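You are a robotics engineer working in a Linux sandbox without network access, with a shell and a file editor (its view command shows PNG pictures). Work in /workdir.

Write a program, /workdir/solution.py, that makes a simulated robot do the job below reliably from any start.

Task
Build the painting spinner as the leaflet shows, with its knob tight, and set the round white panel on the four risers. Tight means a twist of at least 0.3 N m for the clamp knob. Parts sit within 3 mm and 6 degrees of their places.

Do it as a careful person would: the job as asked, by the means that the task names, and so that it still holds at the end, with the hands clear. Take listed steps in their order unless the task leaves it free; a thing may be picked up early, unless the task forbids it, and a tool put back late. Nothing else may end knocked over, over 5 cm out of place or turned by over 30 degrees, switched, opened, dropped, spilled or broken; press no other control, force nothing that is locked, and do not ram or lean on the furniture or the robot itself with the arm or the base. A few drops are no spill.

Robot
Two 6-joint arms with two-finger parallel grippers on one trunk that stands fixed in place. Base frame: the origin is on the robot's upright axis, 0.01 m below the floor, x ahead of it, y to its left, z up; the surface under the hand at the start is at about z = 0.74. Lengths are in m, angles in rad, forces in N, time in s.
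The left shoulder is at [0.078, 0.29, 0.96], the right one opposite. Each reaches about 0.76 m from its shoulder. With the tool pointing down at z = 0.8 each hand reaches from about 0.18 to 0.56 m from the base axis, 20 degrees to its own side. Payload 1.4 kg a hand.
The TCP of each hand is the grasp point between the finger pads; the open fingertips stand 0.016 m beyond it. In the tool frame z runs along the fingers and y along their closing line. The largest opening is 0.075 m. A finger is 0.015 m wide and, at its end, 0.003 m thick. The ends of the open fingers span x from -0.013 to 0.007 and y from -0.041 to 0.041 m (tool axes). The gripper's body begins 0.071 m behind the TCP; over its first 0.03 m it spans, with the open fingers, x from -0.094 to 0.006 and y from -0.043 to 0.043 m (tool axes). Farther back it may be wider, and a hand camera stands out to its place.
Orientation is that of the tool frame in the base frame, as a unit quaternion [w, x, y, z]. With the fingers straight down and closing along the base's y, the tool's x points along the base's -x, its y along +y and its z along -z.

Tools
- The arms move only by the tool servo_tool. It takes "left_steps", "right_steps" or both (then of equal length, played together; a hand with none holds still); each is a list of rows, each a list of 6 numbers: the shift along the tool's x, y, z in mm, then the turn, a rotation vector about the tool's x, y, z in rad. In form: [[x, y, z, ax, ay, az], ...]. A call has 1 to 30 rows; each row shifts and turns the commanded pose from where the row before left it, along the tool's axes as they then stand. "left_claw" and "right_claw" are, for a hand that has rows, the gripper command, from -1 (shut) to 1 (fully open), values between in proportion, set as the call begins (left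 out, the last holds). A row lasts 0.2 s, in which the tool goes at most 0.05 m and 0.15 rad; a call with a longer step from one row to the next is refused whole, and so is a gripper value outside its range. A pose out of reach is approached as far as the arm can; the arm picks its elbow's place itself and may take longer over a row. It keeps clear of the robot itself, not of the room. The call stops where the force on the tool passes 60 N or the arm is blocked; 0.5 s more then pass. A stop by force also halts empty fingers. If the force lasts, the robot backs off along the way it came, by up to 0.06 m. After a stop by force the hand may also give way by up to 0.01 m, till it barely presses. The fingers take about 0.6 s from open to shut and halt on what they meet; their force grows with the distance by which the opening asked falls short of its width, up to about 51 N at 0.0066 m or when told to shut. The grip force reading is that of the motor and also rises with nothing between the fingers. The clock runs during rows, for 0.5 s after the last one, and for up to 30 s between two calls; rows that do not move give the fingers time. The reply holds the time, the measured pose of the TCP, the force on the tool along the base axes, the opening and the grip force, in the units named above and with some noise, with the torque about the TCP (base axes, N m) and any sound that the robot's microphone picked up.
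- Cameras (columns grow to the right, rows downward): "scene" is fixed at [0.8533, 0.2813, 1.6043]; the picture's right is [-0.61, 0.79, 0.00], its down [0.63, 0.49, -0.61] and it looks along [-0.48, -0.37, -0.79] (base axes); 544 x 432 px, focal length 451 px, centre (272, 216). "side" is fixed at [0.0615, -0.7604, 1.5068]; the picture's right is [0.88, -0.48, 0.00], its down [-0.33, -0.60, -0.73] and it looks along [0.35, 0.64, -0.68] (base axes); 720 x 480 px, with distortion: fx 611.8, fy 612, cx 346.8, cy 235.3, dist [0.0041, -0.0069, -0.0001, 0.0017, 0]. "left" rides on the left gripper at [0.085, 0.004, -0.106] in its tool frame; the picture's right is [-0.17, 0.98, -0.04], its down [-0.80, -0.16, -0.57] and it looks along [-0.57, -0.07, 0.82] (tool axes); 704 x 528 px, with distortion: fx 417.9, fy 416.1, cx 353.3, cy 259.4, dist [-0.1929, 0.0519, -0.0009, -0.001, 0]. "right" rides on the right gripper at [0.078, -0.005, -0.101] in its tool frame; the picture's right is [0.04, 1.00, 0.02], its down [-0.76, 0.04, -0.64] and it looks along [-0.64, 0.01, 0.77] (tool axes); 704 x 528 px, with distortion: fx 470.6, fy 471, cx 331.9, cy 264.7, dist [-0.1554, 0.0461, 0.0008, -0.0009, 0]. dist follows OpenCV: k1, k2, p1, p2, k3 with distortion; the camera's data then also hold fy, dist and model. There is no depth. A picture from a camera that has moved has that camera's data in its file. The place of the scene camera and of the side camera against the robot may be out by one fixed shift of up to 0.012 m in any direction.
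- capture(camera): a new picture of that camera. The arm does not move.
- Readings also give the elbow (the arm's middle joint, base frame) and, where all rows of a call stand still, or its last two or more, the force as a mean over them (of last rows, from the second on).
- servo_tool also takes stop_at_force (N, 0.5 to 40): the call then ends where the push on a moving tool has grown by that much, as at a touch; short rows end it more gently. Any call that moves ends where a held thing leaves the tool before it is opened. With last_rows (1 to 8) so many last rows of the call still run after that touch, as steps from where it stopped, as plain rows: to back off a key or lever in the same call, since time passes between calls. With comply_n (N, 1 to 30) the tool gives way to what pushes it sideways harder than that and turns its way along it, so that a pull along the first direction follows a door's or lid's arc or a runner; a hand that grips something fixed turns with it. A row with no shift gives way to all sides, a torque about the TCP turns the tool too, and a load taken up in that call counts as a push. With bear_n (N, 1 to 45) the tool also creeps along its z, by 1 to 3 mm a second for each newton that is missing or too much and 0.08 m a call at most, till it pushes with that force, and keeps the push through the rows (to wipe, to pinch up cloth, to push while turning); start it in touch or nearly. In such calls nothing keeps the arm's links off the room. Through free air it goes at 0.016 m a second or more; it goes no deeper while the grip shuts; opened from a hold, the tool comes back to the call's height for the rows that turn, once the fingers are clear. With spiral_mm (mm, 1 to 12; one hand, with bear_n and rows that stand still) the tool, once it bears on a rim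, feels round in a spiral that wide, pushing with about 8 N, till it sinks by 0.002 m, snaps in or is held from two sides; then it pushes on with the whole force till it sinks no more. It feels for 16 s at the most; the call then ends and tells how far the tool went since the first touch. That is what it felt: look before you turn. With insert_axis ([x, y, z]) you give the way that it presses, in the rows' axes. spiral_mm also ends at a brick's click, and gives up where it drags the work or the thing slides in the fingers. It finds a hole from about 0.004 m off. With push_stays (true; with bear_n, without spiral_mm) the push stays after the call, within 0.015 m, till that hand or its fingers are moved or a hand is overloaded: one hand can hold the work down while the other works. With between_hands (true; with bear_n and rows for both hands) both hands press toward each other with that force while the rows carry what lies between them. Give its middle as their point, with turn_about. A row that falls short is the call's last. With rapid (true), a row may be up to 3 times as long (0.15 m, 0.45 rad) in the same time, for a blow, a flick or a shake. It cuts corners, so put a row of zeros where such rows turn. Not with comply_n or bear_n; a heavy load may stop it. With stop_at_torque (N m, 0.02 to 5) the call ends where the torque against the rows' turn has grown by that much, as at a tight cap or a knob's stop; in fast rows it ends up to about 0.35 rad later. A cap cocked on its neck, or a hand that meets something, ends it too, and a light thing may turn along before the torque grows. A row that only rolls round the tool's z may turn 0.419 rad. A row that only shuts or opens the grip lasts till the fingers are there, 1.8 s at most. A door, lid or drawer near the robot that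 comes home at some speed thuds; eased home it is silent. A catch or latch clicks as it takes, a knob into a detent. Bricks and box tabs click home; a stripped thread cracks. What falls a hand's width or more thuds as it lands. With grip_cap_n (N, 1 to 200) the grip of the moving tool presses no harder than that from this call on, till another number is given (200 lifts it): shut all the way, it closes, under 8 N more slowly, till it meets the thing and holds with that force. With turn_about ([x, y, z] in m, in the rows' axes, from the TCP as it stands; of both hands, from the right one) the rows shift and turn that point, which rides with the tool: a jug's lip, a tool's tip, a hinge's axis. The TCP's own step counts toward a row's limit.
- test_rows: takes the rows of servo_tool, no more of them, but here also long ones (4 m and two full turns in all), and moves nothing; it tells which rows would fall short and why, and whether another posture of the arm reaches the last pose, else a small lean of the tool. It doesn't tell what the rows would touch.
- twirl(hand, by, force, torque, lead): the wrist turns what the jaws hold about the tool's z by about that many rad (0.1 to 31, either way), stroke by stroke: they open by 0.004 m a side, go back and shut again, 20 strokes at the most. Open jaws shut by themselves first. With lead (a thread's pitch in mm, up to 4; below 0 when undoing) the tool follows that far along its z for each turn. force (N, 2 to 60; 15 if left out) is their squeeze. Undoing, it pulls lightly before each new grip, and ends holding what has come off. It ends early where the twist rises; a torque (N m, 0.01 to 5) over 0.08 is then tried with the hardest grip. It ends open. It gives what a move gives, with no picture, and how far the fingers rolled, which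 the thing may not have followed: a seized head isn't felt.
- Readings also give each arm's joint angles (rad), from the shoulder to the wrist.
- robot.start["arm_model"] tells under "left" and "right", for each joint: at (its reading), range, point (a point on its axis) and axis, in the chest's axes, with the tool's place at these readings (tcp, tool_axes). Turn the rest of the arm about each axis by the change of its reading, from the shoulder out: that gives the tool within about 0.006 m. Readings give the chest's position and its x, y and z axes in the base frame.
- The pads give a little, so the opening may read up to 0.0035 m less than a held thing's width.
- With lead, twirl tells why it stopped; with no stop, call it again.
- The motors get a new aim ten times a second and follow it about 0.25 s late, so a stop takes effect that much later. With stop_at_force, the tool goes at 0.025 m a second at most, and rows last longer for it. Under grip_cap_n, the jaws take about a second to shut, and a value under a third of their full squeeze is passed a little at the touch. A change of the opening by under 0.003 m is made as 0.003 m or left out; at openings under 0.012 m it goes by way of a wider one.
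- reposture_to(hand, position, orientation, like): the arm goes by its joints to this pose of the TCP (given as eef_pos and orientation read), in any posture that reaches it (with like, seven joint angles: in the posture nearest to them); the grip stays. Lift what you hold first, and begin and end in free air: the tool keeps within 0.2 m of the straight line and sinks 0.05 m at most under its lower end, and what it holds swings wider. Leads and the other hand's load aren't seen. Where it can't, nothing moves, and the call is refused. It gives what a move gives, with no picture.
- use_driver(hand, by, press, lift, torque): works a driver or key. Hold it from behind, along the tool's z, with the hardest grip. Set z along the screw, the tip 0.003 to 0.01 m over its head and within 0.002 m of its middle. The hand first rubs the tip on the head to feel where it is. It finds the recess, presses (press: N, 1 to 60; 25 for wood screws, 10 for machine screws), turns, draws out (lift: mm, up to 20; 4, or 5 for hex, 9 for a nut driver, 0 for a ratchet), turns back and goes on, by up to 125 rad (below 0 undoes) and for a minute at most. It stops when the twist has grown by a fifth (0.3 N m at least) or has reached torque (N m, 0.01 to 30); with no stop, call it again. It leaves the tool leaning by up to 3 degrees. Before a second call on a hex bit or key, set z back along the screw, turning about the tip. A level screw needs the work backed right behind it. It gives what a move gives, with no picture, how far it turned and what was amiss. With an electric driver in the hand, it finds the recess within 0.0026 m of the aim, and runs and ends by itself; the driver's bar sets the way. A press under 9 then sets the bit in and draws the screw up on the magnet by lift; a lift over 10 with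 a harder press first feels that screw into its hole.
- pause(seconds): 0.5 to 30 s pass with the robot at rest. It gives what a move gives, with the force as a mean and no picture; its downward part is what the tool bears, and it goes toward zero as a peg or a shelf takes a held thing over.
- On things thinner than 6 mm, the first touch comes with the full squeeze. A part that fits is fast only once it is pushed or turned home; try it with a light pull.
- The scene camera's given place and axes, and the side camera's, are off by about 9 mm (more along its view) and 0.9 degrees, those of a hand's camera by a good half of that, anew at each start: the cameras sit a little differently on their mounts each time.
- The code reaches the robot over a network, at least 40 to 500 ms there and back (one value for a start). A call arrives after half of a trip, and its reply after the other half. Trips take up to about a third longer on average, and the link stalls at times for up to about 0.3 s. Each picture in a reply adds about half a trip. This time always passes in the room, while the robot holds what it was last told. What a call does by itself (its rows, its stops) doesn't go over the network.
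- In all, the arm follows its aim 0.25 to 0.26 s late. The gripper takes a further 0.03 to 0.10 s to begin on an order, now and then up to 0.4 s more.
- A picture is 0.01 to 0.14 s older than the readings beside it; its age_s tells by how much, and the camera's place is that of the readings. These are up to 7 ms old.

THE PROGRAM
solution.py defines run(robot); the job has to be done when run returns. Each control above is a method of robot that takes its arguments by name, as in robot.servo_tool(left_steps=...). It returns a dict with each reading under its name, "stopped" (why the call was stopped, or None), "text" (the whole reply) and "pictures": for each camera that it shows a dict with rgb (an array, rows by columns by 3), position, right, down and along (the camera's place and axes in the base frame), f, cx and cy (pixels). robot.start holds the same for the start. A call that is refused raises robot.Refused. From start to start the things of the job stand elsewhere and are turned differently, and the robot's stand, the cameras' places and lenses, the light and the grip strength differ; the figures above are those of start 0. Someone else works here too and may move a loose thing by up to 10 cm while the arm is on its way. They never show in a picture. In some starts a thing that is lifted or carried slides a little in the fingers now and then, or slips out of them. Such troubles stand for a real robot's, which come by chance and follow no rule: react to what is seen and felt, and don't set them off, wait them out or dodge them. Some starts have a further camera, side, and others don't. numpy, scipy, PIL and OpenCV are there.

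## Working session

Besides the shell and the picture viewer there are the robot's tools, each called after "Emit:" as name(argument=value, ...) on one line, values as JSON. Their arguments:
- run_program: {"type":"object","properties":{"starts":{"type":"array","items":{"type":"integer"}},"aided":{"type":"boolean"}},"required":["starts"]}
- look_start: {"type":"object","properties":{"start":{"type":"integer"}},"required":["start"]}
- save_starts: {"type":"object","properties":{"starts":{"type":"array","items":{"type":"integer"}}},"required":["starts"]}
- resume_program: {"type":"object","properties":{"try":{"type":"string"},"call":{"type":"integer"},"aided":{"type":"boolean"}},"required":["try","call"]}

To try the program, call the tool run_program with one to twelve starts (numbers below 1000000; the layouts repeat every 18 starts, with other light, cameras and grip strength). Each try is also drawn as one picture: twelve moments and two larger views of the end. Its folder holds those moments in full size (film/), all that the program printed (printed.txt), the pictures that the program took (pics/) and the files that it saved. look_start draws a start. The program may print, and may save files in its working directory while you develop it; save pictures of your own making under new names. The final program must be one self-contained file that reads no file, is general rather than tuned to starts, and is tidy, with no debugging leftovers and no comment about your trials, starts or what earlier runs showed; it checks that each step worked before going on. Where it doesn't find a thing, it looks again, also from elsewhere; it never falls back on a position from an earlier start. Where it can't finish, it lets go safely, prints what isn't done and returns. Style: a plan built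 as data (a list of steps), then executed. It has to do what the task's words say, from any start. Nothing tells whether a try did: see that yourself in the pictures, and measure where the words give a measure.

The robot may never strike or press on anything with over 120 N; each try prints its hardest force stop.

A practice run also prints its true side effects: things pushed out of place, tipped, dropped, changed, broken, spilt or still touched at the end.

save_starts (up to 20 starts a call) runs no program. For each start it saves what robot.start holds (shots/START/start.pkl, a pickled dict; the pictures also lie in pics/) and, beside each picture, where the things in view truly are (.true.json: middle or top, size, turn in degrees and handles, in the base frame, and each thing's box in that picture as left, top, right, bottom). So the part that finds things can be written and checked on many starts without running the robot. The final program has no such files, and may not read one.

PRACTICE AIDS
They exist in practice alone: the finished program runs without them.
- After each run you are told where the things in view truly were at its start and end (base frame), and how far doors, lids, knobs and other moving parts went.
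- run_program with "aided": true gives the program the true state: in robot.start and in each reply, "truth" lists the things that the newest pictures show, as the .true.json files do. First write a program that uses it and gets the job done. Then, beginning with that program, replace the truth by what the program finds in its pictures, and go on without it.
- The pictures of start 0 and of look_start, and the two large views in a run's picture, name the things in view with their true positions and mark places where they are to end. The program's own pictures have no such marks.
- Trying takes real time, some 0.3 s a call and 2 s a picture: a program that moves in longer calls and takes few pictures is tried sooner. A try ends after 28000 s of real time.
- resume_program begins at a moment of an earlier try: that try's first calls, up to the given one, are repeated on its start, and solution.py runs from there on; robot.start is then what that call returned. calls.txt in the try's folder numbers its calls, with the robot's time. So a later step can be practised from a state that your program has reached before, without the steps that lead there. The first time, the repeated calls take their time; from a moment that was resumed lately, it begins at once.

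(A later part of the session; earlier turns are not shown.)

```bash
cd /workdir && mkdir -p hist/031 && cp src/*.py hist/031/ && wc -l src/*.py && cat src/10_base.py src/45_parts.py
```

```text
   137 src/10_base.py
   105 src/20_kin.py
   223 src/30_shapes.py
   248 src/40_vision.py
   118 src/45_parts.py
   175 src/50_arm.py
   281 src/60_bench.py
   183 src/65_finder.py
   343 src/70_hands.py
   608 src/80_build.py
    45 src/90_run.py
  2466 total
"""Builds the painting spinner with two arms, guided by the cameras on the hands.

Lengths are in mm and angles in rad; a pose is a 4 x 4 matrix in the base frame.
"""
from contextlib import suppress
from dataclasses import dataclass, replace
from functools import cache
from itertools import product

import cv2
import numpy as np
from scipy.spatial import ConvexHull
from scipy.spatial.transform import Rotation

X, Y, Z = np.eye(3)
DEG = np.pi / 180
norm = np.linalg.norm


class Trouble(Exception):
    """A step did not work out."""


class NoWay(Trouble):
    """An arm can't get somewhere, and hasn't moved."""


# ---------------------------------------------------------------- poses

def pose(shift=(0, 0, 0), turn=(0, 0, 0)):
    """Pose (or stack of poses) from a shift and a rotation vector."""
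    shift, turn = np.broadcast_arrays(np.asarray(shift, float), np.asarray(turn, float))
    out = np.zeros(shift.shape[:-1] + (4, 4))
    rotation = Rotation.from_rotvec(turn.reshape(-1, 3).copy()).as_matrix()
    out[..., :3, :3] = rotation.reshape(turn.shape + (3,))
    out[..., :3, 3] = shift
    out[..., 3, 3] = 1
    return out


def twist(six):
    return pose(six[..., :3], six[..., 3:])


def untwist(at):
    turn = Rotation.from_matrix(at[..., :3, :3].reshape(-1, 3, 3)).as_rotvec()
    return np.concatenate([at[..., :3, 3], turn.reshape(at.shape[:-2] + (3,))], -1)


def inverse(at):
    return np.linalg.inv(at)


def carry(at, points):
    """Points (n x 3) moved by a pose, or by each of a stack of poses."""
    return points @ np.swapaxes(at[..., :3, :3], -1, -2) + at[..., None, :3, 3]


def place(at):
    return at[..., :3, 3]


def about(point, turn):
    """The pose that turns the world about a point."""
    return pose(point, turn) @ pose(-np.asarray(point))


def raised(at, by):
    return pose(np.multiply.outer(by, Z)) @ at


def backed(tool, by):
    return tool @ pose(np.multiply.outer(by, -Z))


def nudged(at, six):
    """A pose shifted, and turned about its own origin, in the world's axes."""
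    return pose(place(at) + six[..., :3], six[..., 3:]) @ pose(-place(at)) @ at


def gap(goal, at):
    """The nudge that takes a pose to a goal."""
    return np.concatenate([place(goal) - place(at), untwist(goal @ inverse(at))[..., 3:]], -1)


def unit(v):
    return v / np.maximum(norm(v, axis=-1, keepdims=True), 1e-12)


def dot(a, b):
    return (a * b).sum(-1)


def wrap(angle, period=2 * np.pi):
    return (angle + period / 2) % period - period / 2


def heading(v):
    return np.arctan2(v[..., 1], v[..., 0])


def level(angle):
    """Level unit vector with this heading."""
    return np.stack([np.cos(angle), np.sin(angle), np.zeros_like(angle, float)], -1)


def tilt(at):
    return np.arccos(np.clip(at[..., 2, 2], -1, 1))


def grid(*axes):
    return np.stack(np.meshgrid(*axes, indexing="ij"), -1).reshape(-1, len(axes)).astype(float)


def span(reach, step):
    """Evenly spaced values from -reach to reach, zero among them."""
    count = int(round(reach / step))
    return np.arange(-count, count + 1) * step


def level_shifts(reach, step):
    return grid(span(reach, step), span(reach, step), [0])


def cheapest(costs, extra, limit=40):
    """Index and total of the cheapest entry, where each has an extra cost that is dear to work out."""
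    best, least = None, np.inf
    for flat in np.argsort(costs, axis=None)[:limit]:
        index = np.unravel_index(flat, costs.shape)
        if costs[index] >= least - .2:
            break
        total = costs[index] + extra(*index)
        if total < least:
            best, least = index, total
    return best, least




# ---------------------------------------------------------------- parts

FLIP = pose(turn=np.pi * X)


@dataclass(eq=False)
class Kind:
    """What a part is like, at the kit's full size."""
    name: str
    shape: object  # makes its Shape
    colour: object  # how like it a spot is, from its red, green and blue against the board, and its edges
    tips: tuple = ()  # heights of the fingertips over its underside when it is held
    sides: int = 24  # in how many turns about its axis it looks the same
    reversible: bool = False  # whether both faces are alike


FOOT = Kind("foot", foot_shape, lambda r, g, b, edges, corners: b - r)
COLLAR = Kind("spacer collar", lambda: ring_shape(14, 16, 7), lambda r, g, b, edges, corners: -r, (3.5,), reversible=True)
BEARING = Kind("ball bearing", lambda: ring_shape(19, 12, 7, 9.7, 15.8),
               lambda r, g, b, edges, corners: r - g - np.abs(g - b) / 2 + edges, (2.5,), reversible=True)
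SHIELD = Kind("drip shield", lambda: ring_shape(28, 10, 6.5), lambda r, g, b, edges, corners: 2 * g - b - r, (2,), reversible=True)
HUB = Kind("hub", hub_shape, lambda r, g, b, edges, corners: 2 * edges - np.abs(r - b) / 2, (28,), sides=4)
ARM = Kind("spinner arm", arm_shape, lambda r, g, b, edges, corners: edges, (2.5,), sides=2)
WASHER = Kind("washer", lambda: ring_shape(15, 3, 4.5), HUB.colour, (-2.5, -.5), reversible=True)
KNOB = Kind("clamp knob", knob_shape, lambda r, g, b, edges, corners: g - np.maximum(r, b), (2.5,))
RISER = Kind("riser", riser_shape, lambda r, g, b, edges, corners: r - g, (18,))
PANEL = Kind("panel", lambda: ring_shape(100, 12), lambda r, g, b, edges, corners: b, reversible=True)


def rolls(axis, degrees):
    """Poses that turn about an axis."""
    return pose(turn=np.multiply.outer(np.array(degrees) * DEG, axis))


class Part:
    """One part of the kit. Its frame is in its middle, z along its axis."""

    def __init__(self, kind, scale):
        self.kind, self.scale = kind, scale
        shape = kind.shape()
        self.height = np.vstack(shape.solids)[:, 2].max() * scale
        self.shape = shape.finished(scale, self.height / scale / 2)
        self.at = None  # where it was seen last
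        self.home = None  # its pose in its holder, if it has one
        self.lost = True  # whether it has to be looked for
        self.fitted = False  # whether it sits in its place on the spinner

    def width(self, grip):
        """The width between the fingers, which lie along one of the part's axes or on its round side."""
        sizes = np.ptp(self.shape.corners, axis=0)
        return sizes[np.abs(grip[:3, 1]).argmax()]

    def resting(self, at, height):
        """These poses, raised or lowered till the part stands at a height."""
        return raised(at, height - carry(at, self.shape.corners)[..., 2].min(-1))

    def lies(self):
        """The tilts at which it may rest on a level surface."""
        return np.array({HUB: (0, 76), ARM: (0, 180), RISER: (90,)}.get(self.kind, (0, 90, 180))) * DEG

    def steady_lean(self):
        """How far it may lean when it is let go, and still settle as meant."""
        return .5 * np.arctan2(2 * self.shape.corners[:, 1].max(), self.height)

    def settled(self, at, height):
        """The pose in which it comes to rest on a level surface."""
        turns = self.lies() - tilt(at)
        return self.resting(about(place(at), unit(np.cross(Z, at[:3, 2])) * turns[np.abs(turns).argmin()]) @ at, height)

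    def grips(self, shallow=False):
        """Poses of the tool in this part's frame, those in a row alike but for a turn; and each row's drawback.

        Shallow grips take the part by its upper rim, with the fingers' lowest corners.
        """
        faces = (0, 90, 180, 270) if self.kind is ARM else (0,) if self.kind in (HUB, RISER) else (0, 180)
        offsets = (-70, -48, 48, 70) if self.kind is ARM else (0,)
        face, pitch, offset, tips = grid(faces, span(88, 8), offsets, self.kind.tips).T
        tools = pose(offset[:, None] * X) @ pointing(0 * pitch, pitch * DEG) @ pose(-PAD)
        if shallow:
            tools = pose(np.outer(pitch.clip(-16, 0) / 5, X)) @ tools
        tools = raised(tools, tips * self.scale + 4.5 * shallow - carry(tools, FINGER[1:3])[..., 2].min(1))
        tools = inverse(self.resting(rolls(X, face), 0)) @ tools
        turns = rolls(Z, np.arange(self.kind.sides) * 360 / self.kind.sides)
        return turns @ tools[:, None], (pitch / 40) ** 2 + np.abs(offset) / 100 + tips - tips[0] + 3 * shallow

    def turns(self, at):
        """The poses in which this part looks as in the given one."""
        poses = at @ rolls(Z, np.arange(self.kind.sides) * 360 / self.kind.sides)
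        return np.concatenate([poses, poses @ FLIP]) if self.kind.reversible else poses

    def attitudes(self, yaw):
        """The usual ways for it to lie: flat, and leaning or on its side. A long part lies at about this yaw."""
        if self.kind is ARM:
            turned = rolls(Z, yaw + span(4, 1))[:, None]
            flat = turned @ rolls(X, (0, 90, 180, 270))
            other = turned[::2, None] @ rolls(Y, (-5, 5))[:, None] @ rolls(X, (0, 180))
        elif self.kind is HUB:
            flat, other = rolls(Z, range(0, 90, 6)), rolls(Z, range(0, 360, 8))[:, None] @ rolls(X, (76, 90, 140))
        elif self.kind is RISER:
            flat, other = (rolls(Z, range(0, 360, 10))[:, None] @ rolls(X, leans) for leans in ((90,), (65, 115)))
        else:
            leans = (12,) if self.kind in (FOOT, PANEL) else (25, 45, 90) if self.kind.reversible else (45, 90, 135)
            flat = rolls(X, (0, 180) if self.kind is KNOB else (0,))
            other = rolls(Z, range(0, 360, 15))[:, None] @ rolls(X, leans)
        return flat.reshape(-1, 4, 4), other.reshape(-1, 4, 4)

    def odd_attitudes(self, yaw):
        """All ways in which it may lean on something."""
        if self.kind is ARM:
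            yaws, pitches, leans = grid(yaw + span(6, 2), span(30, 2.5), range(0, 360, 30)).T
            return rolls(Z, yaws) @ rolls(Y, pitches) @ rolls(X, leans)
        step, most = (4, 45) if self.kind in (FOOT, PANEL) else (12, 91 if self.kind.reversible else 180)
        yaws, leans, turns = np.vstack([
            grid(np.arange(0, 360, step / np.sin(lean * DEG)), [lean], range(0, 360 // self.kind.sides, 15))
            for lean in range(step, most, step)]).T
        return rolls(Z, yaws) @ rolls(X, leans) @ rolls(Z, turns)
```

```bash
cd /workdir && cat src/65_finder.py
```

```text
# ---------------------------------------------------------------- finding parts

class Finder(Bench):
    """Finds parts: likely spots by their colour, then their poses by their edges."""

    CELL = 3  # of the map of the table
    MAP = np.arange(-215, 270, CELL), np.arange(-560, 680, CELL)

    def tints(self, view):
        """A picture's colours against the board's, and how much there is of edges and of corners at each pixel."""
        pixels = view.project(carry(self.board, self.scale * grid(span(140, 20), span(400, 20), [0])))
        seen = view.shows(pixels)
        logs = np.log(view.image + 10)
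        grey = np.median(sample(logs, pixels[seen]) if seen.sum() > 20 else logs.reshape(-1, 3), axis=0)
        edges = norm(cv2.morphologyEx(logs, cv2.MORPH_GRADIENT, np.ones((3, 3))), axis=2)
        corners = np.sqrt(cv2.cornerMinEigenVal(logs.mean(2), 9).clip(0))
        return packed(blur(np.dstack([logs - grey, ramp(edges, .1, .4), ramp(corners, .015, .07)]), 1.5))

    def table_map(self, views, cells, solids):
        """The pictures' tints at the cells of the map, and how well each is seen past these solids."""
        total, weights = 0, 1e-6
        for view in views:
            if view.tints is None:
                view.tints = self.tints(view)
            pixels, nearness = view.project(cells), 300 / norm(cells - place(view.at), axis=1).clip(250)
            weight = sample(view.clear_of(solids, 6), pixels) / 255 * nearness ** 3
            total, weights = total + weight[:, None] * sample(view.tints, pixels), weights + weight
        size = len(self.MAP[0]), len(self.MAP[1])
        return (total.T / weights).reshape(-1, *size), weights.reshape(size).clip(0, .3) / .3

    def contrast(self, part, colour, seen, yaw):
        """How far a patch of the part's size stands out from all its sides, at each cell."""
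        reach = part.shape.corners.max(0) + 2 if part.kind is ARM else norm(part.shape.corners[:, :2], axis=1).max()
        offsets = span(np.max(reach) + 15, self.CELL)
        local = carry(rolls(Z, -yaw), grid(offsets, offsets, [0]))
        beyond = (np.abs(local) - reach)[:, :2].max(1) if part.kind is ARM else norm(local, axis=1) - reach
        side = np.round(heading(local / reach) / (90 * DEG)) % 4
        kernels = [beyond < 0] + [(beyond > 3) & (beyond < 13) & (side == i) for i in range(4)]
        both = np.dstack([colour * seen, seen]).astype(np.float32)
        sums = np.array([cv2.filter2D(both, -1, (k / k.sum()).reshape(len(offsets), -1)) for k in kernels])
        means = sums[..., 0] / (sums[..., 1] + .01)
        return (means[0] - .7 * means[1:].max(0) - .3 * means[1:].mean(0)) * sums[0, ..., 1] ** 2

    def holes(self, part, colour, seen, yaw):
        """How well an arm's row of holes shows, at each cell."""
        offsets = span(part.shape.size, self.CELL)
        local = np.abs(carry(rolls(Z, -yaw), grid(offsets, offsets, [0]))) / self.scale
        apart = norm(local[:, None] - np.outer((0, *ARM_HOLES), X), axis=2).min(1)
        holes, wood = apart < 6, (apart > 10) & (local[:, 1] < 5)
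        kernel = (holes / holes.sum() - wood / wood.sum()).reshape(len(offsets), -1)
        return cv2.filter2D(np.float32(colour * seen), -1, kernel)

    def likely_spots(self, part, views, sign, count):
        """Place, yaw in degrees and merit of the spots that show most of a sign of the part."""
        spots, solids = [], [carry(at, corners) for shape, at in self.things([part]) for corners in shape.solids]
        for floor in self.floors(part):
            top = floor - 2 + {HUB: HUB_PLATE, FOOT: 10, RISER: 20}.get(part.kind, part.height)
            cells = carry(self.board, grid(*self.MAP, [top - self.board[2, 3]]))
            higher = [corners for corners in solids if corners[:, 2].max() > top + 8]
            tints, seen = self.table_map(views, cells, higher)
            seen.flat[self.room_shape.distance(carry(inverse(self.board), cells)) < 3] = 0
            for yaw in range(0, 180, 3) if part.kind is ARM else (0,):
                merit = sign(part, part.kind.colour(*tints), seen, yaw)
                peaks = np.flatnonzero((merit == cv2.dilate(merit, np.ones((15, 15)))) & (merit > .02))
                spots += [(cells[i], yaw + heading(self.board[:3, 0]) / DEG, merit.flat[i]) for i in peaks]
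        chosen = []
        for spot in sorted(spots, key=lambda spot: -spot[2]):
            if len(chosen) < count and all(norm((spot[0] - other[0])[:2]) > 25 for other in chosen):
                chosen.append(spot)
        return chosen

    def floors(self, part):
        """The heights at which a part may lie: on the board, on the table, and on its stand or on something low."""
        return self.board[2, 3] + self.scale * np.array([0, BOARD_LOW[2], PANEL_STAND if part.kind is PANEL else 13])

    def views_of(self, part, point, views, count=5):
        """The pictures that show most of what lies at a point."""
        ring = point + level(np.arange(12) * np.pi / 6) * part.shape.size * np.tile([.4, .9], 6)[:, None]
        worth = np.array([view.shows(view.project(ring)).mean() ** 2 / norm(place(view.at) - point) for view in views])
        return [views[i] for i in np.argsort(-worth)[:count] if worth[i] > .3 * worth.max()]

    def floors_at(self, part, point):
        """Those of the floors that there are near a point."""
        local = carry(inverse(self.board), point[None])[0] / self.scale
        beyond = np.maximum(BOARD_LOW - local, local - BOARD_HIGH)[:2].max()
        low = np.r_[point[:2], self.board[2, 3] + 8][None]
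        on_top = any(shape.distance(carry(inverse(at), low))[0] < 7 for shape, at in self.things([part]))
        return self.floors(part)[[beyond < 20, beyond > -20, on_top or part.kind is PANEL]]

    def locate(self, part, views, point, yaw, odd):
        """The part's best pose near a point, out of the usual ones or the odd ones."""
        views, others = self.views_of(part, point, views), self.things([part])
        flat, leaning = part.attitudes(yaw)
        choices = ([(part.odd_attitudes(yaw), leeway([5, 5, 2], 8), 1)] if odd else
                   [(flat, leeway([5, 5, .15], [.1, .1, 5]), 1.15), (leaning, leeway([5, 5, .5], 5), 1)])
        fits = []
        for height, (poses, freedom, favour) in product(self.floors_at(part, point), choices):
            poses = part.resting(pose(point) @ poses, height)
            for guess in scan(views[:3 if odd else 5], part.shape, poses, level_shifts(22, 2), others[:1])[:12 if odd else 3]:
                found = fit(views, part.shape, guess, freedom, (8, 6) * odd + (4, 3, 2, 1.5), others)
                skin = carry(raised(found.at, 2), part.shape.skin)
                if all(shape.distance(carry(inverse(at), skin)).min() > -4 for shape, at in others):
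                    fits.append(((found.score * favour - .2) * np.sqrt(found.count), found))
        return max(fits, key=lambda pair: pair[0], default=(0, None))[1]

    def spot(self, part, views):
        """The best fit of a part anywhere in some pictures, or None."""
        best, most = None, 0
        for odd, sign in product((False, True), (self.holes, self.contrast) if part.kind is ARM else (self.contrast,)):
            if best and best.evidence > .28 and best.witnesses >= 2:
                break
            for point, yaw, merit in self.likely_spots(part, views, sign, 3 if odd else 5):
                if merit / 2 + .6 > most:
                    found = self.locate(part, views, point, yaw, odd)
                    trace("  spot", part.kind.name, odd, point.round(), float(merit), found and (round(found.score, 2), found.count, int(found.witnesses)))  # dev
                    if found and found.evidence > .22:
                        worth = found.evidence + merit / 2 + .05 * min(found.witnesses, 3)
                        best, most = (found, worth) if worth > most else (best, most)
        return best

    def seek(self, part, views):
        """Find a part in some pictures, with a closer look at what too few of them show; tells whether it was found."""
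        for _ in range(4):
            found = self.spot(part, views)
            if not found:
                break
            if found.witnesses >= 3:
                part.at, part.lost = found.at, False
                trace_fit("found", self.views_of(part, place(found.at), views)[:1], part, found)  # dev
                return True
            with suppress(Trouble):
                views = views + self.look_from_sides(place(found.at), 230 + part.shape.size)
        return False

    def confirm(self, part, views, guess, reach=6):
        """See whether a part lies about where it is expected, and note exactly where; tells whether it does."""
        views, others = self.views_of(part, place(guess), views), self.in_sight([part])
        if not views:
            return False
        starts = [scan(views, part.shape, [guess], level_shifts(far, 1), others)[0] for far in (reach, 35)]
        slant = .1 if abs(guess[2, 2]) > .995 else .5
        found, rival = (fit(views, part.shape, start, leeway([3, 3, .1], [slant, slant, 3]), (4, 3, 2, 1.5), others)
                        for start in starts)
        trace_fit("confirm", views[:1], part, found, gap(found.at, guess)[:3], rival.score)  # dev
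        least = .08 if part.kind is WASHER and len(views) == 1 else .18  # the washer is as grey as the board
        if found.score - 1 / np.sqrt(found.count + 1) < least:
            return False
        if rival.evidence > found.evidence + .1:
            if norm(place(rival.at) - place(guess)) > reach + 2:
                return False
            found = rival
        part.at, part.lost = found.at, False
        return True

    def search(self, part):
        """Look for a part where it was last, in its holder if that is near, round about, and then everywhere."""
        part.lost = True
        if part.at is not None:
            point = np.r_[place(part.at)[:2], self.floors(part)[2]]
            views = self.look_from_sides(point, 260 + part.shape.size)
            if part.home is not None and norm((place(part.home) - point)[:2]) < 80:
                self.confirm(part, views, part.home)
            if not part.lost or self.seek(part, views):
                return
        views = self.look_round()
        if not (part.home is not None and self.confirm(part, views, part.home) or self.seek(part, views)):
            raise Trouble(f"the {part.kind.name} is not to be seen")

    def take_stock(self):
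        """Find the board and all parts of the kit; those that come in holders are sought there first."""
        self.parts = []
        views = self.survey()
        for kind, home in ((FOOT, 0 * Z), *((RISER, hole) for hole in RACK_HOLES), (WASHER, WASHER_PEG)):
            part = Part(kind, self.scale)
            part.home = self.board @ pose(self.scale * home + part.height / 2 * Z)
            self.parts.append(part)
            self.confirm(part, views, part.home)
        self.parts += [Part(kind, self.scale) for kind in (PANEL, KNOB, SHIELD, BEARING, ARM, ARM, HUB, COLLAR)]
        for part in sorted(self.parts, key=lambda part: part.kind is WASHER):
            if part.lost:
                self.seek(part, views)
```

```bash
cd /workdir && cat src/80_build.py
```

```text
# ---------------------------------------------------------------- building

@dataclass
class Seat:
    """Where a part goes, at the kit's full size."""
    kind: Kind
    height: float  # of its middle over the board
    rim: float  # how far above that it first meets its spindle, stud or hole
    give: float = 0  # how far that gives way under a light push
    short: float = 0  # how far above its seat it is let go, to keep the fingers clear


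SEATS = {seat.kind: seat for seat in (
    Seat(COLLAR, 31, 65), Seat(BEARING, 45, 49), Seat(SHIELD, 56, 37), Seat(HUB, 92, 27), Seat(ARM, 106, 24),
    Seat(WASHER, 114.5, 10, short=3), Seat(KNOB, 124.5, 7.5), Seat(RISER, 127.5, 11, give=7), Seat(PANEL, 145, 14))}
FEELING = np.vstack([np.zeros((2, 3)), 1.6 * level(np.arange(5) * 144 * DEG)])  # where a part is tried, round its seat
TIGHT, AIMED_TWIST = .4, .55  # N m on the knob: the least that is accepted, and what is aimed at
PANEL_BITE = 16  # how far the tool's grasp point lies inside the panel's rim


class Builder(Hands):
    """The steps of the leaflet."""

    knob_turned = knob_twist = 0.
    panel_doubted = False  # a look at the panel's edge may mislead, so a second look from above overrules it

    # ---- the spinner

    def all_of(self, kind, fitted=None):
        return [part for part in self.parts if part.kind is kind and fitted in (None, part.fitted)]

    def stack(self):
        """The foot with all that is fitted to it."""
        return [part for part in self.parts if part.fitted or part.kind is FOOT]

    def rotor(self):
        return [part for part in self.parts if part.fitted and part.kind in (HUB, ARM, RISER)]

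    def on_axis(self, height):
        """The pose on the spindle's axis at this height, turned with the hub."""
        yaw = heading(self.all_of(HUB)[0].at[:3, 0]) if self.rotor() else 0.
        return pose([*place(self.all_of(FOOT)[0].at)[:2], self.board[2, 3] + height * self.scale], yaw * Z)

    def note_turn(self, angle):
        turn = about(place(self.on_axis(0)), angle * Z)
        for part in self.rotor():
            part.at = turn @ part.at
        return turn

    def joined(self, parts, height):
        """Several parts as one shape, with its pose on the spindle's axis."""
        frame, shape = self.on_axis(height), Shape()
        for part in parts:
            shape.join(part.shape, inverse(frame) @ part.at)
        return shape.finished(), frame

    def sight_foot(self, views, reach):
        """Note where the foot has slid to, if it is in sight."""
        stack = self.stack()
        shape, frame = self.joined(stack[:1] if self.rotor() else stack, 10)
        others = self.in_sight(stack[:1] if self.rotor() else stack)
        slid = scan(views, shape, [frame], level_shifts(reach, 1.5), others)[0]
        found = best_fit(views, shape, [frame, slid], leeway([2, 2, .3], .1), others)
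        trace("foot", found.score, found.count, gap(found.at, frame)[:3])  # dev
        if found.count < 80:
            return
        if found.score < .3:
            raise Trouble("the spinner's foot is not where it was")
        for part in stack:
            part.at = pose((place(found.at) - place(frame)) * [1, 1, 0]) @ part.at

    def sight_rotor(self, views):
        """Note how the rotor has turned."""
        rotor = self.rotor()
        (shape, frame), others = self.joined(rotor, 106), self.in_sight(rotor)
        turns = frame @ rolls(Z, span(90 if len(rotor) == 2 else 45, 1.5))
        turned = scan(views, shape, turns, level_shifts(1.5, 1.5), others)[0]
        found = best_fit(views, shape, [frame, turned], leeway(.5, [.1, .1, 4]), others)
        trace("rotor", found.score, found.count, gap(found.at, frame) * [1, 1, 1, 57, 57, 57], true_of("hub"))  # dev
        if found.evidence < .15:
            raise Trouble("the spinner is not as expected")
        self.note_turn(gap(found.at, frame)[5])

    def sight_spinner(self, views, reach=12):
        """Note how the spinner stands, and correct the poses of the cameras and hands by what they see of it."""
        self.sight_foot(views, reach)
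        if self.rotor():
            self.sight_rotor(views)
        (shape, frame), others = self.joined(self.stack(), 80), self.in_sight(self.stack())
        for view in views:
            aside = scan([view], shape, [frame], level_shifts(8, .7) @ view.at[:3, :3].T, others)[0]
            found = max((fit([view], shape, guess, lever(view.at, frame) @ leeway(1.5, .4), (*wide, 4, 3, 2, 1.5), others, frame)
                         for guess, wide in ((frame, ()), (frame, (14, 10, 7)), (aside, (7,)))), key=lambda each: each.score)
            trace("  tie", view.arm.side, found.score, found.count, gap(found.at, frame) * [1, 1, 1, 57, 57, 57])  # dev
            view.at = frame @ inverse(found.at) @ view.at
            if view.read is view.arm.read:
                view.arm.trim = gap(view.at @ inverse(view.arm.lens), view.arm.truly(view.read))
        for part in self.all_of(ARM, True):
            found = fit(views, part.shape, part.at, leeway(.1, [.05, .05, 1]), (3, 2, 1.5), self.in_sight([part]))
            part.at = nudged(part.at, gap(found.at, part.at) * [0, 0, 0, 0, 0, 1])

    def find_spinner(self):
        """Look from several sides where the spinner stands; gives the pictures."""
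        foot, *fitted = self.stack()
        views = self.look_from_sides(place(self.board if foot.lost else foot.at) + 30 * Z, 330)
        if not foot.lost:
            with suppress(Trouble):
                self.sight_spinner(views, 25)
                return views
        before = foot.at
        for part in fitted:
            part.lost = True
        try:
            self.search(foot)
        finally:
            for part in fitted:
                part.at, part.lost = pose((place(foot.at) - place(before)) * [1, 1, 0]) @ part.at, False
        views = self.look_from_sides(place(foot.at) + 30 * Z, 330)
        self.sight_spinner(views)
        return views

    def refresh(self, part, view):
        if part.fitted:
            self.sight_spinner([view])
        else:
            super().refresh(part, view)

    def plan_spin(self, angle):
        """How to turn the rotor: by the knob, or before that is on, by an arm or the hub."""
        handle = (self.all_of(KNOB, True) or self.all_of(ARM, True) or self.all_of(HUB))[0]
        grips, drawbacks = handle.grips()
        grips, drawbacks = grips.reshape(-1, 4, 4), np.repeat(drawbacks, grips.shape[1])
        poses = about(place(self.on_axis(0)), np.linspace(0, angle, 4)[:, None] * Z) @ handle.at
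        plans = [Carry()]
        for arm in self.arms:
            index, cost = cheapest(drawbacks + self.strain(arm, poses[:, None] @ grips, 35).max(0),
                                   lambda i: self.squeeze(arm, handle, handle.at, grips[i])[0])
            if index and not arm.load:
                plans.append(Carry(cost, handle, arm, grips[index], poses[-1]))
        return min(plans)

    def spin(self, angle):
        plan = self.plan_spin(angle)
        arm, handle = plan.arm, plan.part
        trace("spin", angle / DEG, arm.side, plan.cost)  # dev
        self.reach_for(handle, arm, plan.grip)
        arm.open(0)
        arm.circle(arm.at, place(self.on_axis(0)), angle)
        self.note_turn(angle)
        arm.open(handle.width(plan.grip) + SPREADS[0])
        arm.glide(raised(arm.at, 35))
        self.sight_spinner([self.look(arm)])

    def with_best_turn(self, planner, angles):
        """A plan; first the rotor is turned, where that makes it much easier."""
        best, turn = planner(), 0
        least = best.cost - 1.5
        for angle in np.outer(angles, (-DEG, DEG)).flat if self.rotor() else ():
            if best.cost > EASY:
                self.note_turn(angle)
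                plan = planner()
                self.note_turn(-angle)
                if plan.cost < least and self.plan_spin(angle):
                    best, turn, least = plan, angle, plan.cost
        if not turn:
            return best
        self.spin(turn)
        return planner()

    # ---- fitting a part

    def places(self, part):
        """The poses in which a part would sit right, and what speaks against each."""
        seat = self.on_axis(SEATS[part.kind].height)
        if part.kind is HUB:
            turns = np.arange(0, 360, 10)
            best = heading(place(seat) - self.nearer_arm(place(seat)).root) / DEG + 45
            return seat @ rolls(Z, turns), np.abs(wrap(turns - best, 90)) / 20
        if part.kind is ARM:
            slots, lower = seat @ rolls(Z, (0, 90, 180, 270)), [each for each in self.all_of(ARM, True) if each is not part]
            return (slots[np.abs(slots[:, :3, 0] @ lower[0].at[:3, 0]) < .5] @ FLIP if lower else slots), 0.
        if part.kind is RISER:
            holes = [pose(place(seat) + sign * ARM_HOLES[1] * self.scale * spoke.at[:3, 0])
                     for spoke, sign in product(self.all_of(ARM), (-1, 1))]
            return np.concatenate([part.turns(hole) for hole in holes if all(
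                norm(place(hole) - place(riser.at)) > 30 for riser in self.all_of(RISER, True))]), 0.
        return part.turns(seat), 0.

    def plan_fitting(self, part, at=None):
        if part.kind is KNOB:
            return self.plan(part, self.takings(part, at), self.stroke_starts, 30)
        seats, costs = self.places(part)
        return self.plan_to(part, seats, SEATS[part.kind].rim + 20, self.takings(part, at), costs)

    def search(self, part):
        """A part that was lost near the spinner may have fallen onto it."""
        if part.kind is not FOOT and part.at is not None and norm((place(part.at) - place(self.on_axis(0)))[:2]) < 160:
            part.lost = True
            views, seat = self.find_spinner(), SEATS[part.kind]
            poses = self.places(part)[0][::24 if part.kind.sides == 24 else 1]
            if part.kind is ARM:
                poses = (poses[:, None, None] @ rolls(Z, span(9, 3))[:, None] @ rolls(X, (0, 90))).reshape(-1, 4, 4)
            shifts = grid(span(12, 2), span(12, 2), np.arange(0, seat.rim + 4, 2))
            guesses = scan(views, part.shape, poses, shifts, self.things())[:3]
            found = best_fit(views, part.shape, guesses, leeway(3, 6), self.things())
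            trace_fit("fallen", views, part, found)  # dev
            if found.evidence > .3 and found.witnesses >= 2:
                part.at, part.lost = found.at, False
                return
        super().search(part)

    def next_part(self, kind):
        """The loose part of this kind to fit next: the one in the hand, or an arm that lies the right way up."""
        parts = self.all_of(kind, False)
        for part in self.all_of(FOOT) + parts:
            if part.lost:
                self.find_spinner() if part.kind is FOOT else self.search(part)
        return max(parts, key=lambda part: 3 * bool(self.holder(part)) + part.at[2, 2] * (1 if len(parts) > 1 else -1))

    def fetch(self, kind):
        """A plan that takes a part to its seat. A part that lies awkwardly is first made easier to take."""
        for _ in range(5):
            part = self.next_part(kind)
            parts = self.all_of(RISER, False) if kind is RISER and not self.holder(part) else [part]
            turns = {RISER: (30, 60, 90, 15, 45), ARM: (25, 45)}.get(kind, ())
            plan = self.with_best_turn(lambda: min(map(self.plan_fitting, parts)), turns)
            for bearable, planner in ((12 if kind is RISER else EASY, self.plan_detour), (15, self.plan_turning),
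                                      (10, self.plan_clearing), (15, self.plan_drag)):
                if plan.cost > bearable:
                    plan = min(plan, planner(part))
                    trace("fetch", kind.name, planner.__name__, plan.cost)  # dev
            if not plan:
                break
            if not plan.action:
                return plan
            plan.action(plan)
        raise Trouble(f"there is no way to bring the {kind.name} to its place")

    def plan_detour(self, part):
        """How to put a part where it is easier to take to its seat, or at least more nearly upright."""
        return self.plan_aside(part, lambda at: min(
            self.plan_fitting(part, at).cost, 25 + 5 * tilt(at) * (not part.kind.reversible)))

    def plan_turning(self, part):
        """How to turn an arm over that lies the wrong way up."""
        seats = self.places(part)[0]
        wrong = part.kind is ARM and dot(part.at[:3, 2], seats[0, :3, 2]) < .7
        return self.plan_pass(part, seats) if wrong else Carry()

    def plan_clearing(self, part):
        """How to make room for taking a part by putting a neighbour aside."""
        def onward(at):
            before, other.at = other.at, at
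            cost = min(self.plan_fitting(part).cost, self.plan_detour(part).cost, 40 if apart < 30 else np.inf)
            other.at = before
            return cost

        plans = [Carry()]
        for other in [] if self.holder(part) else self.parts:
            if other is not part and other.kind.tips and other.kind is not RISER and not (other.fitted or other.lost):
                apart = other.shape.apart(other.at[None], part.shape, part.at, 120.)[0]
                if apart < 120:
                    plans.append(self.plan_aside(other, onward))
        return min(plans)

    def look_at_load(self, arm):
        return [self.look(each, at_load=True) for each in (arm, self.other(arm))]

    def line_up(self, arm, goal):
        """See the spinner and the held part with both cameras; gives the part's goal as it now stands."""
        views, before = self.look_at_load(arm), self.on_axis(0)
        self.sight_spinner(views)
        if not self.sight_load(arm, views):
            arm.grip_is_bad = True
            raise Trouble(f"the {arm.load.kind.name} is not in the fingers as expected")
        goal = self.on_axis(0) @ inverse(before) @ goal
        if arm.load.kind is RISER:
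            holes = place(self.places(arm.load)[0])
            goal[:3, 3] = holes[norm(holes - place(goal), axis=1).argmin()]
        trace("lined", gap(arm.load_at, goal)[:3], true_of(arm.load.kind.name.split()[-1], arm.load_at), true_of("foot"), true_of("hub"))  # dev
        return goal

    def hover(self, arm, goal, rim):
        """Bring the held part over its goal, with the other hand's camera looking on."""
        self.park(self.other(arm))
        self.travel(arm, raised(goal @ arm.grip, rim + 20))
        self.watch(arm, raised(goal @ arm.grip, [0, rim + 30]))

    def insert(self, arm, goal):
        """Lower the held part onto its spindle or into its hole, feeling round where it doesn't go in at once."""
        part = arm.load
        seat, notched = SEATS[part.kind], part.kind is ARM and goal[2, 2] < 0
        rim = (seat.rim - 7 * notched) * self.scale
        low = 5.5 if notched else seat.short + 1.5
        entered = max(rim - seat.give - 9, low + 1.5)
        self.hover(arm, goal, rim)
< truncated lines 299-325 >
... 5), (-3, -5), (3, -5), (-3, 5), (0, 6), (0, -6)):
            if arm.sink(goal @ arm.grip, .5):
                goal = self.line_up(arm, goal)
                trace("meshed?", gap(arm.load_at, goal) * [1, 1, 1, 57, 57, 57], true_of("arm", arm.load_at))  # dev
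                if gap(arm.load_at, goal)[2] < 3:
                    break
            arm.hop(goal @ arm.grip, goal[:3, :2] @ aside)
            trace("hopped", aside, gap(arm.at, goal @ arm.grip)[:3], arm.force, true_of("arm", arm.load_at), true_of("foot"))  # dev
        return goal

    def check_seated(self, part, seat):
        """See that a part that was let go sits in its place; a part that sits elsewhere counts as loose again."""
        part.at, part.fitted = seat, True
        with suppress(Trouble):
            views = [self.look(arm) for arm in self.arms]
            self.sight_spinner(views)
            if self.sits(part, self.fit_near_seat(part, views), .45 if part.kind is ARM else .35):
                return
        self.inspect(part)

    def fit_near_seat(self, part, views):
        """The best fit of a part in its seat, or caught somewhere above that; an arm may then be canted."""
        others, lifts = self.in_sight([part]), np.outer(np.arange(SEATS[part.kind].rim + 2), Z)
        cants = pose(turn=grid(span(9, 9), span(4, 2), [0]) * DEG) if part.kind is ARM else np.eye(4)[None]
        guesses = [part.at, *scan(views, part.shape, part.at @ cants, lifts, others)[:3]]
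        found = best_fit(views, part.shape, guesses, leeway([.5, .5, 1], [1, 1, .5]), others, (4, 3, 2, 1.5))
        trace_fit("seated", views, part, found, gap(found.at, part.at) * [1, 1, 1, 57, 57, 57], [true_of(part.kind.name.split()[-1], part.at)])  # dev
        return found

    @staticmethod
    def sits(part, found, least_score):
        miss = gap(found.at, part.at)
        return found.score > least_score and norm(miss[:2]) < 2.5 and abs(miss[2]) < 2.5 and norm(miss[3:5]) < 5 * DEG

    def inspect(self, part):
        """Look from several sides whether a part sits in its place."""
        found = self.fit_near_seat(part, self.find_spinner())
        if not self.sits(part, found, .27):
            part.at, part.fitted, part.lost = found.at, False, found.score < .3
            raise Trouble(f"the {part.kind.name} doesn't sit in its place")

    def fit_part(self, kind):
        """Bring a part to its seat, unless it has slipped into it by itself."""
        self.next_part(kind)
        for part in self.all_of(kind, False):
            seats = self.places(part)[0]
            misses = norm(gap(seats, part.at) * [1, 1, 1, 20, 20, 10], axis=1)
            if misses.min() < 4 and not self.holder(part):
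                return self.check_seated(part, seats[misses.argmin()])
        plan = self.fetch(kind)
        self.take(plan)
        return self.check_seated(plan.part, self.insert(plan.arm, plan.goal))

    # ---- the knob

    def stroke_starts(self, arm, grips):
        """The knob's poses on the stud, the cheaper the farther each grip can turn it from there."""
        poses = self.on_axis(SEATS[KNOB].height) @ rolls(Z, -np.arange(36) * 10)
        free = np.isfinite(self.strain(arm, poses[:, None] @ grips, 8))
        steps = np.cumprod([np.roll(free, -i, 0) for i in range(22)], 0).sum(0)
        slant = 8 * ramp(np.pi - tilt(grips), 30 * DEG, 60 * DEG)
        return poses[:, None], np.where(steps > 6, 80 / np.maximum(steps, 1) - 80 / 22 + slant, np.inf)

    def plan_brace(self, arm, tool):
        """Where the other hand's fingers keep the cross from turning along, and how far the knob then turns in a stroke."""
        helper, hub = self.other(arm), self.on_axis(104)
        tools = about(place(hub), -np.arange(23)[:, None] * 10 * DEG * Z) @ tool
        q = arm.joints(arm.reading(tools))
        free = (arm.slack(arm.joints(arm.reading(raised(tools, 8)))) > .04) & (arm.slack(q) > .04)
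        spoke, yaw, pitch = grid(heading(hub[:3, 0]) + np.arange(4) * 90 * DEG, span(90, 15) * DEG, np.arange(30, 75, 10) * DEG).T
        ahead = level(spoke - 90 * DEG)
        tips = place(hub) + 128 * self.scale * level(spoke) + 29 * ahead
        braces = pose(tips) @ pointing(heading(tips - helper.root) + yaw, pitch) @ pose(-PAD)
        costs = self.strain(helper, braces, 40, 80 * DEG) / 3 + 3 * np.abs(dot(braces[:, :3, 2], ahead) + .2)

        def steps(i):
            if self.room_at(helper, raised(braces[i], [0, 20, 40]), 0).min() < 4:
                return 0
            return np.cumprod(free & (self.room_between(arm, q, [(arm.hand(45), tools)], braces[i]) > 20)).sum()

        index, _ = cheapest(costs, lambda i: 100 / max(steps(i) - 1, .1) - 100 / free.cumprod().sum(), 120)
        if not index or steps(*index) < 5:
            raise Trouble("there is no room to hold the cross")
        trace("brace", steps(*index), free.cumprod().sum(), spoke[index] / DEG, yaw[index] / DEG, pitch[index] / DEG)  # dev
        return braces[index], (steps(*index) - 1) * 10 * DEG

    def stroke(self, arm, tool, length):
        """Turn the gripped knob clockwise, in steps that shrink as the twist rises; gives the angle turned."""
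        middle, turned, idle = place(self.on_axis(0)), 0., np.clip(arm.moment[2], 0, .15)
        while turned < length and self.knob_twist < AIMED_TWIST:
            step = 50 if self.knob_turned < 3 * 360 * DEG else 25
            if self.knob_twist > .2:
                step = np.clip((AIMED_TWIST - self.knob_twist) * 45, 4, 15)
            step = min(step * DEG, length - turned)
            arm.circle(about(middle, -turned * Z) @ tool, middle, -step, 4 if self.knob_turned < 360 * DEG else 1)
            turned, self.knob_turned = turned + step, self.knob_turned + step
            torque = arm.moment + np.cross(place(arm.at) - middle, arm.force) / 1000
            self.knob_twist = max(self.knob_twist, torque[2] - idle)
            trace("  turn", self.knob_turned / DEG, torque[2], idle, gap(arm.aim, arm.read) * [1, 1, 1, 57, 57, 57], arm.force, true_of("knob"), true_of("hub"))  # dev
        return turned

    def screw_on_knob(self):
        """Set the knob on the stud and turn it tight, while the other hand holds the cross."""
        knob = self.all_of(KNOB)[0]
        plan = self.plan_fitting(knob) if knob.fitted else self.fetch(KNOB)
        if not plan:
            raise Trouble("there is no way to turn the knob")
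        arm, helper, goal, opening = plan.arm, self.other(plan.arm), plan.goal, knob.width(plan.grip) + 11
        if knob.fitted:
            arm.open(opening)
            self.park(helper)
            self.travel(arm, raised(goal @ plan.grip, 30))
            self.sight_spinner([self.look(arm)])
        else:
            self.knob_turned = self.knob_twist = 0.
            self.take(plan)
            self.hover(arm, goal, 10)
            goal = self.line_up(arm, goal)
            arm.descend(goal @ arm.grip, 11)
            trace("hover", gap(arm.at, goal @ arm.grip)[:3], true_of("knob"), true_of("hub"))  # dev
            arm.sink(goal @ arm.grip, 1)
            start = raised(goal @ arm.grip, arm.height_over(goal @ arm.grip))
        goal[:3, 3] = place(self.on_axis(SEATS[KNOB].height))
        tool = goal @ self.ideal_grip(knob, plan.grip)
        brace, length = self.plan_brace(arm, tool)
        helper.open(0)
        self.travel(helper, raised(brace, 40))
        self.look(helper)
        helper.glide(brace)
        while self.knob_twist < AIMED_TWIST:
            if not arm.load:
                arm.glide(tool)
                arm.settle(tool, 1.5)
                arm.open(0)
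                start = tool
            if not arm.holds(knob.width(plan.grip)) or self.knob_turned > 14 * 360 * DEG:
                knob.fitted, knob.lost = False, True
                raise Trouble("the knob doesn't take the thread")
            before = self.knob_twist
            turned = self.stroke(arm, start, length)
            arm.load, knob.at, knob.fitted = None, goal, True
            arm.open(opening)
            arm.circle(about(place(goal), -turned * Z) @ tool, place(goal), turned)
            if min(before, self.knob_twist) > TIGHT:
                break
        arm.glide(raised(tool, 30))
        helper.glide(raised(brace, 40))
        self.note_turn(-5 * DEG)
        self.park(helper)
        self.inspect(knob)

    @staticmethod
    def ideal_grip(part, grip):
        """The planned grip that is most like an actual one."""
        grips = part.grips()[0].reshape(-1, 4, 4)
        nearest = grips[norm(gap(grips, grip)[:, 3:], axis=1).argmin()]
        return pose(turn=gap(grip, nearest)[5] * Z) @ nearest

    # ---- the panel

    def edge_grips(self, arm, panel, at, pivot):
        """The easiest way to hold the panel by its rim: cost, its pose turned to suit, and the tilt that the wrist needs."""
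        yaw, dip = grid(heading(place(at) - arm.root) + np.arange(10, 75, 3) * DEG, np.arange(0, 20, 1.5) * DEG).T
        poses, grip = pose(place(at), yaw[:, None] * Z), self.edge_grip(panel)
        tools, low = (poses @ about(point, dip[:, None] * Y) @ grip for point in (pivot, place(grip)))
        ways = np.stack([tools, raised(tools, 25), low, self.swung(arm, low, 25), self.swung(arm, low, 50)], 1)
        slack = arm.slack(arm.joints(arm.reading(ways))).min(1)

        def tightness(i):
            room = self.room_at(arm, ways[i], 38, [panel]).min()
            return 4 * ramp(room, 16, 4) if room > 4 else np.inf

        index, cost = cheapest(np.where(slack > .06, dip / (5 * DEG) + 2 * ramp(slack, .16, .06), np.inf), tightness, 150)
        return Carry(cost, panel, arm, grip, poses[index] @ about(pivot, dip[index] * Y)) if index else Carry()

    @staticmethod
    def edge_grip(panel):
        return pose(turn=Y * np.pi / 2) @ pose((PANEL_BITE - panel.shape.size) * Z, Z * np.pi / 2)

    @staticmethod
    def swung(arm, tools, by):
        """Level tools drawn back as the arm swings about its shoulder, which leaves the wrist as it is."""
        here, there = place(tools) - arm.root, place(backed(tools, by)) - arm.root
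        outward = level(heading(here)) * (norm(there[..., :2], axis=-1) - norm(here[..., :2], axis=-1))[..., None]
        return about(arm.root, (heading(there) - heading(here))[..., None] * Z) @ pose(outward) @ tools

    def take_panel(self, arm, panel):
        if panel.lost or not self.confirm(panel, self.look_from_sides(place(panel.at), 350), panel.at, 12):
            self.search(panel)
        plan = self.edge_grips(arm, panel, panel.at, place(self.edge_grip(panel)))
        if not plan:
            raise Trouble("there is no way to take the panel")
        tool, before = plan.goal @ plan.grip, panel.at
        trace("take panel", plan.cost, tilt(plan.goal) / DEG, true_of("round"))  # dev
        self.park(self.other(arm))
        self.travel(arm, self.swung(arm, tool, 50))
        in_place = self.confirm(panel, [self.look(arm)], before) and norm(place(panel.at) - place(before)) < 18
        panel.at = before
        if not (in_place or self.panel_doubted):
            self.panel_doubted = True
            raise Trouble("the panel seems to have moved")
        arm.open(38)
        arm.glide(self.swung(arm, tool, 42))
        arm.glide(tool)
        arm.settle(tool, 1.5)
        shift = (place(arm.at) - place(tool)) * [1, 1, 0]
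        arm.open(0)
        arm.load, arm.grip = panel, inverse(plan.goal) @ pose(shift) @ tool
        arm.swing(arm.joints(raised(arm.read, 30 + 110 * tilt(plan.goal))), 6)
        arm.allow_for_lag()
        trace("panel held", arm.opening, true_of("round"), place(arm.load_at), tilt(arm.load_at) / DEG)  # dev

    def lay_panel(self):
        """Lay the panel between the risers' pins: far rim first, then the near rim is let down on the lower finger."""
        arm, watcher = self.arms
        panel, seat = self.all_of(PANEL)[0], self.on_axis(SEATS[PANEL].height)
        far_rim = np.array([panel.shape.size * np.sqrt(.5), 0, -panel.height / 2])
        plan = self.with_best_turn(lambda: self.edge_grips(arm, panel, seat, far_rim), (15, 30, 45))
        if not plan:
            raise Trouble("there is no way to lay the panel")
        if not arm.load:
            self.take_panel(arm, panel)
        self.park(watcher)
        self.travel(arm, raised(plan.goal @ arm.grip, 25))
        watcher.open(FULL_OPENING)
        views = []
        for yaw in (30, -30):
            self.face(watcher, place(seat), 380, yaw, 10)
            views.append(self.look(watcher, at_load=True))
        self.sight_spinner(views)
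        shift = (place(self.on_axis(0)) - place(seat)) * [1, 1, 0]
        guess = scan(views, panel.shape, [arm.load_at], grid(span(20, 2), span(20, 2), span(6, 2)))[0]
        found = fit(views, panel.shape, guess, leeway([3, 3, 1], [1, 1, .1]), (6, 4, 3, 2, 1.5), self.things())
        trace_fit("panel", views, panel, found, gap(found.at, arm.load_at) * [1, 1, 1, 57, 57, 57], [true_of("round"), true_of("hub")])  # dev
        if found.score < .35 or not arm.holds(panel.height):
            raise Trouble("the panel is not in the fingers as expected")
        arm.grip = inverse(found.at) @ arm.at
        tool = pose(shift) @ plan.goal @ arm.grip
        if self.room_at(arm, tool[None], 38)[0] < 2:
            raise Trouble("a riser is in the hand's way")
        arm.descend(tool, 16)
        trace("hover", true_of("round"), true_of("hub"))  # dev
        arm.sink(tool, 0)
        trace("down", true_of("round"), true_of("hub"))  # dev
        dip = tilt(plan.goal)
        low = pose(place(plan.goal @ about(far_rim, -dip * Y) @ arm.grip) + shift - place(tool)) @ tool
        arm.load, panel.at = None, seat
        arm.open(panel.height + 5 + 2 * PANEL_BITE * dip)
        arm.push(low, 4)
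        trace("low", true_of("round"), true_of("hub"))  # dev
        arm.open(38)
        arm.glide(self.swung(arm, low, 50))
        self.check_seated(panel, pose(shift) @ seat)

    # ---- after trouble

    def recover(self):
        """Give up a load that isn't held right, and bring both hands clear."""
        self.unrest += .5
        for arm in self.arms:
            if arm.load and not arm.holds():
                arm.load.at, arm.load.lost, arm.load = arm.load_at, True, None
            if not arm.load:
                arm.open(arm.opening + 15)
        for arm in self.arms:
            self.withdraw(arm)
        if self.parts:
            self.find_spinner()
        for arm in self.arms:
            if arm.load and arm.grip_is_bad:
                self.put_down(arm)

    def put_down(self, arm):
        plan = self.plan_aside(arm.load)
        if plan:
            self.set_aside(plan)

    def finish(self):
        """Put down whatever is still held, and leave the hands clear."""
        for arm in self.arms:
            with suppress(Trouble, self.robot.Refused):
                if arm.load:
                    self.put_down(arm)
                self.withdraw(arm)
```

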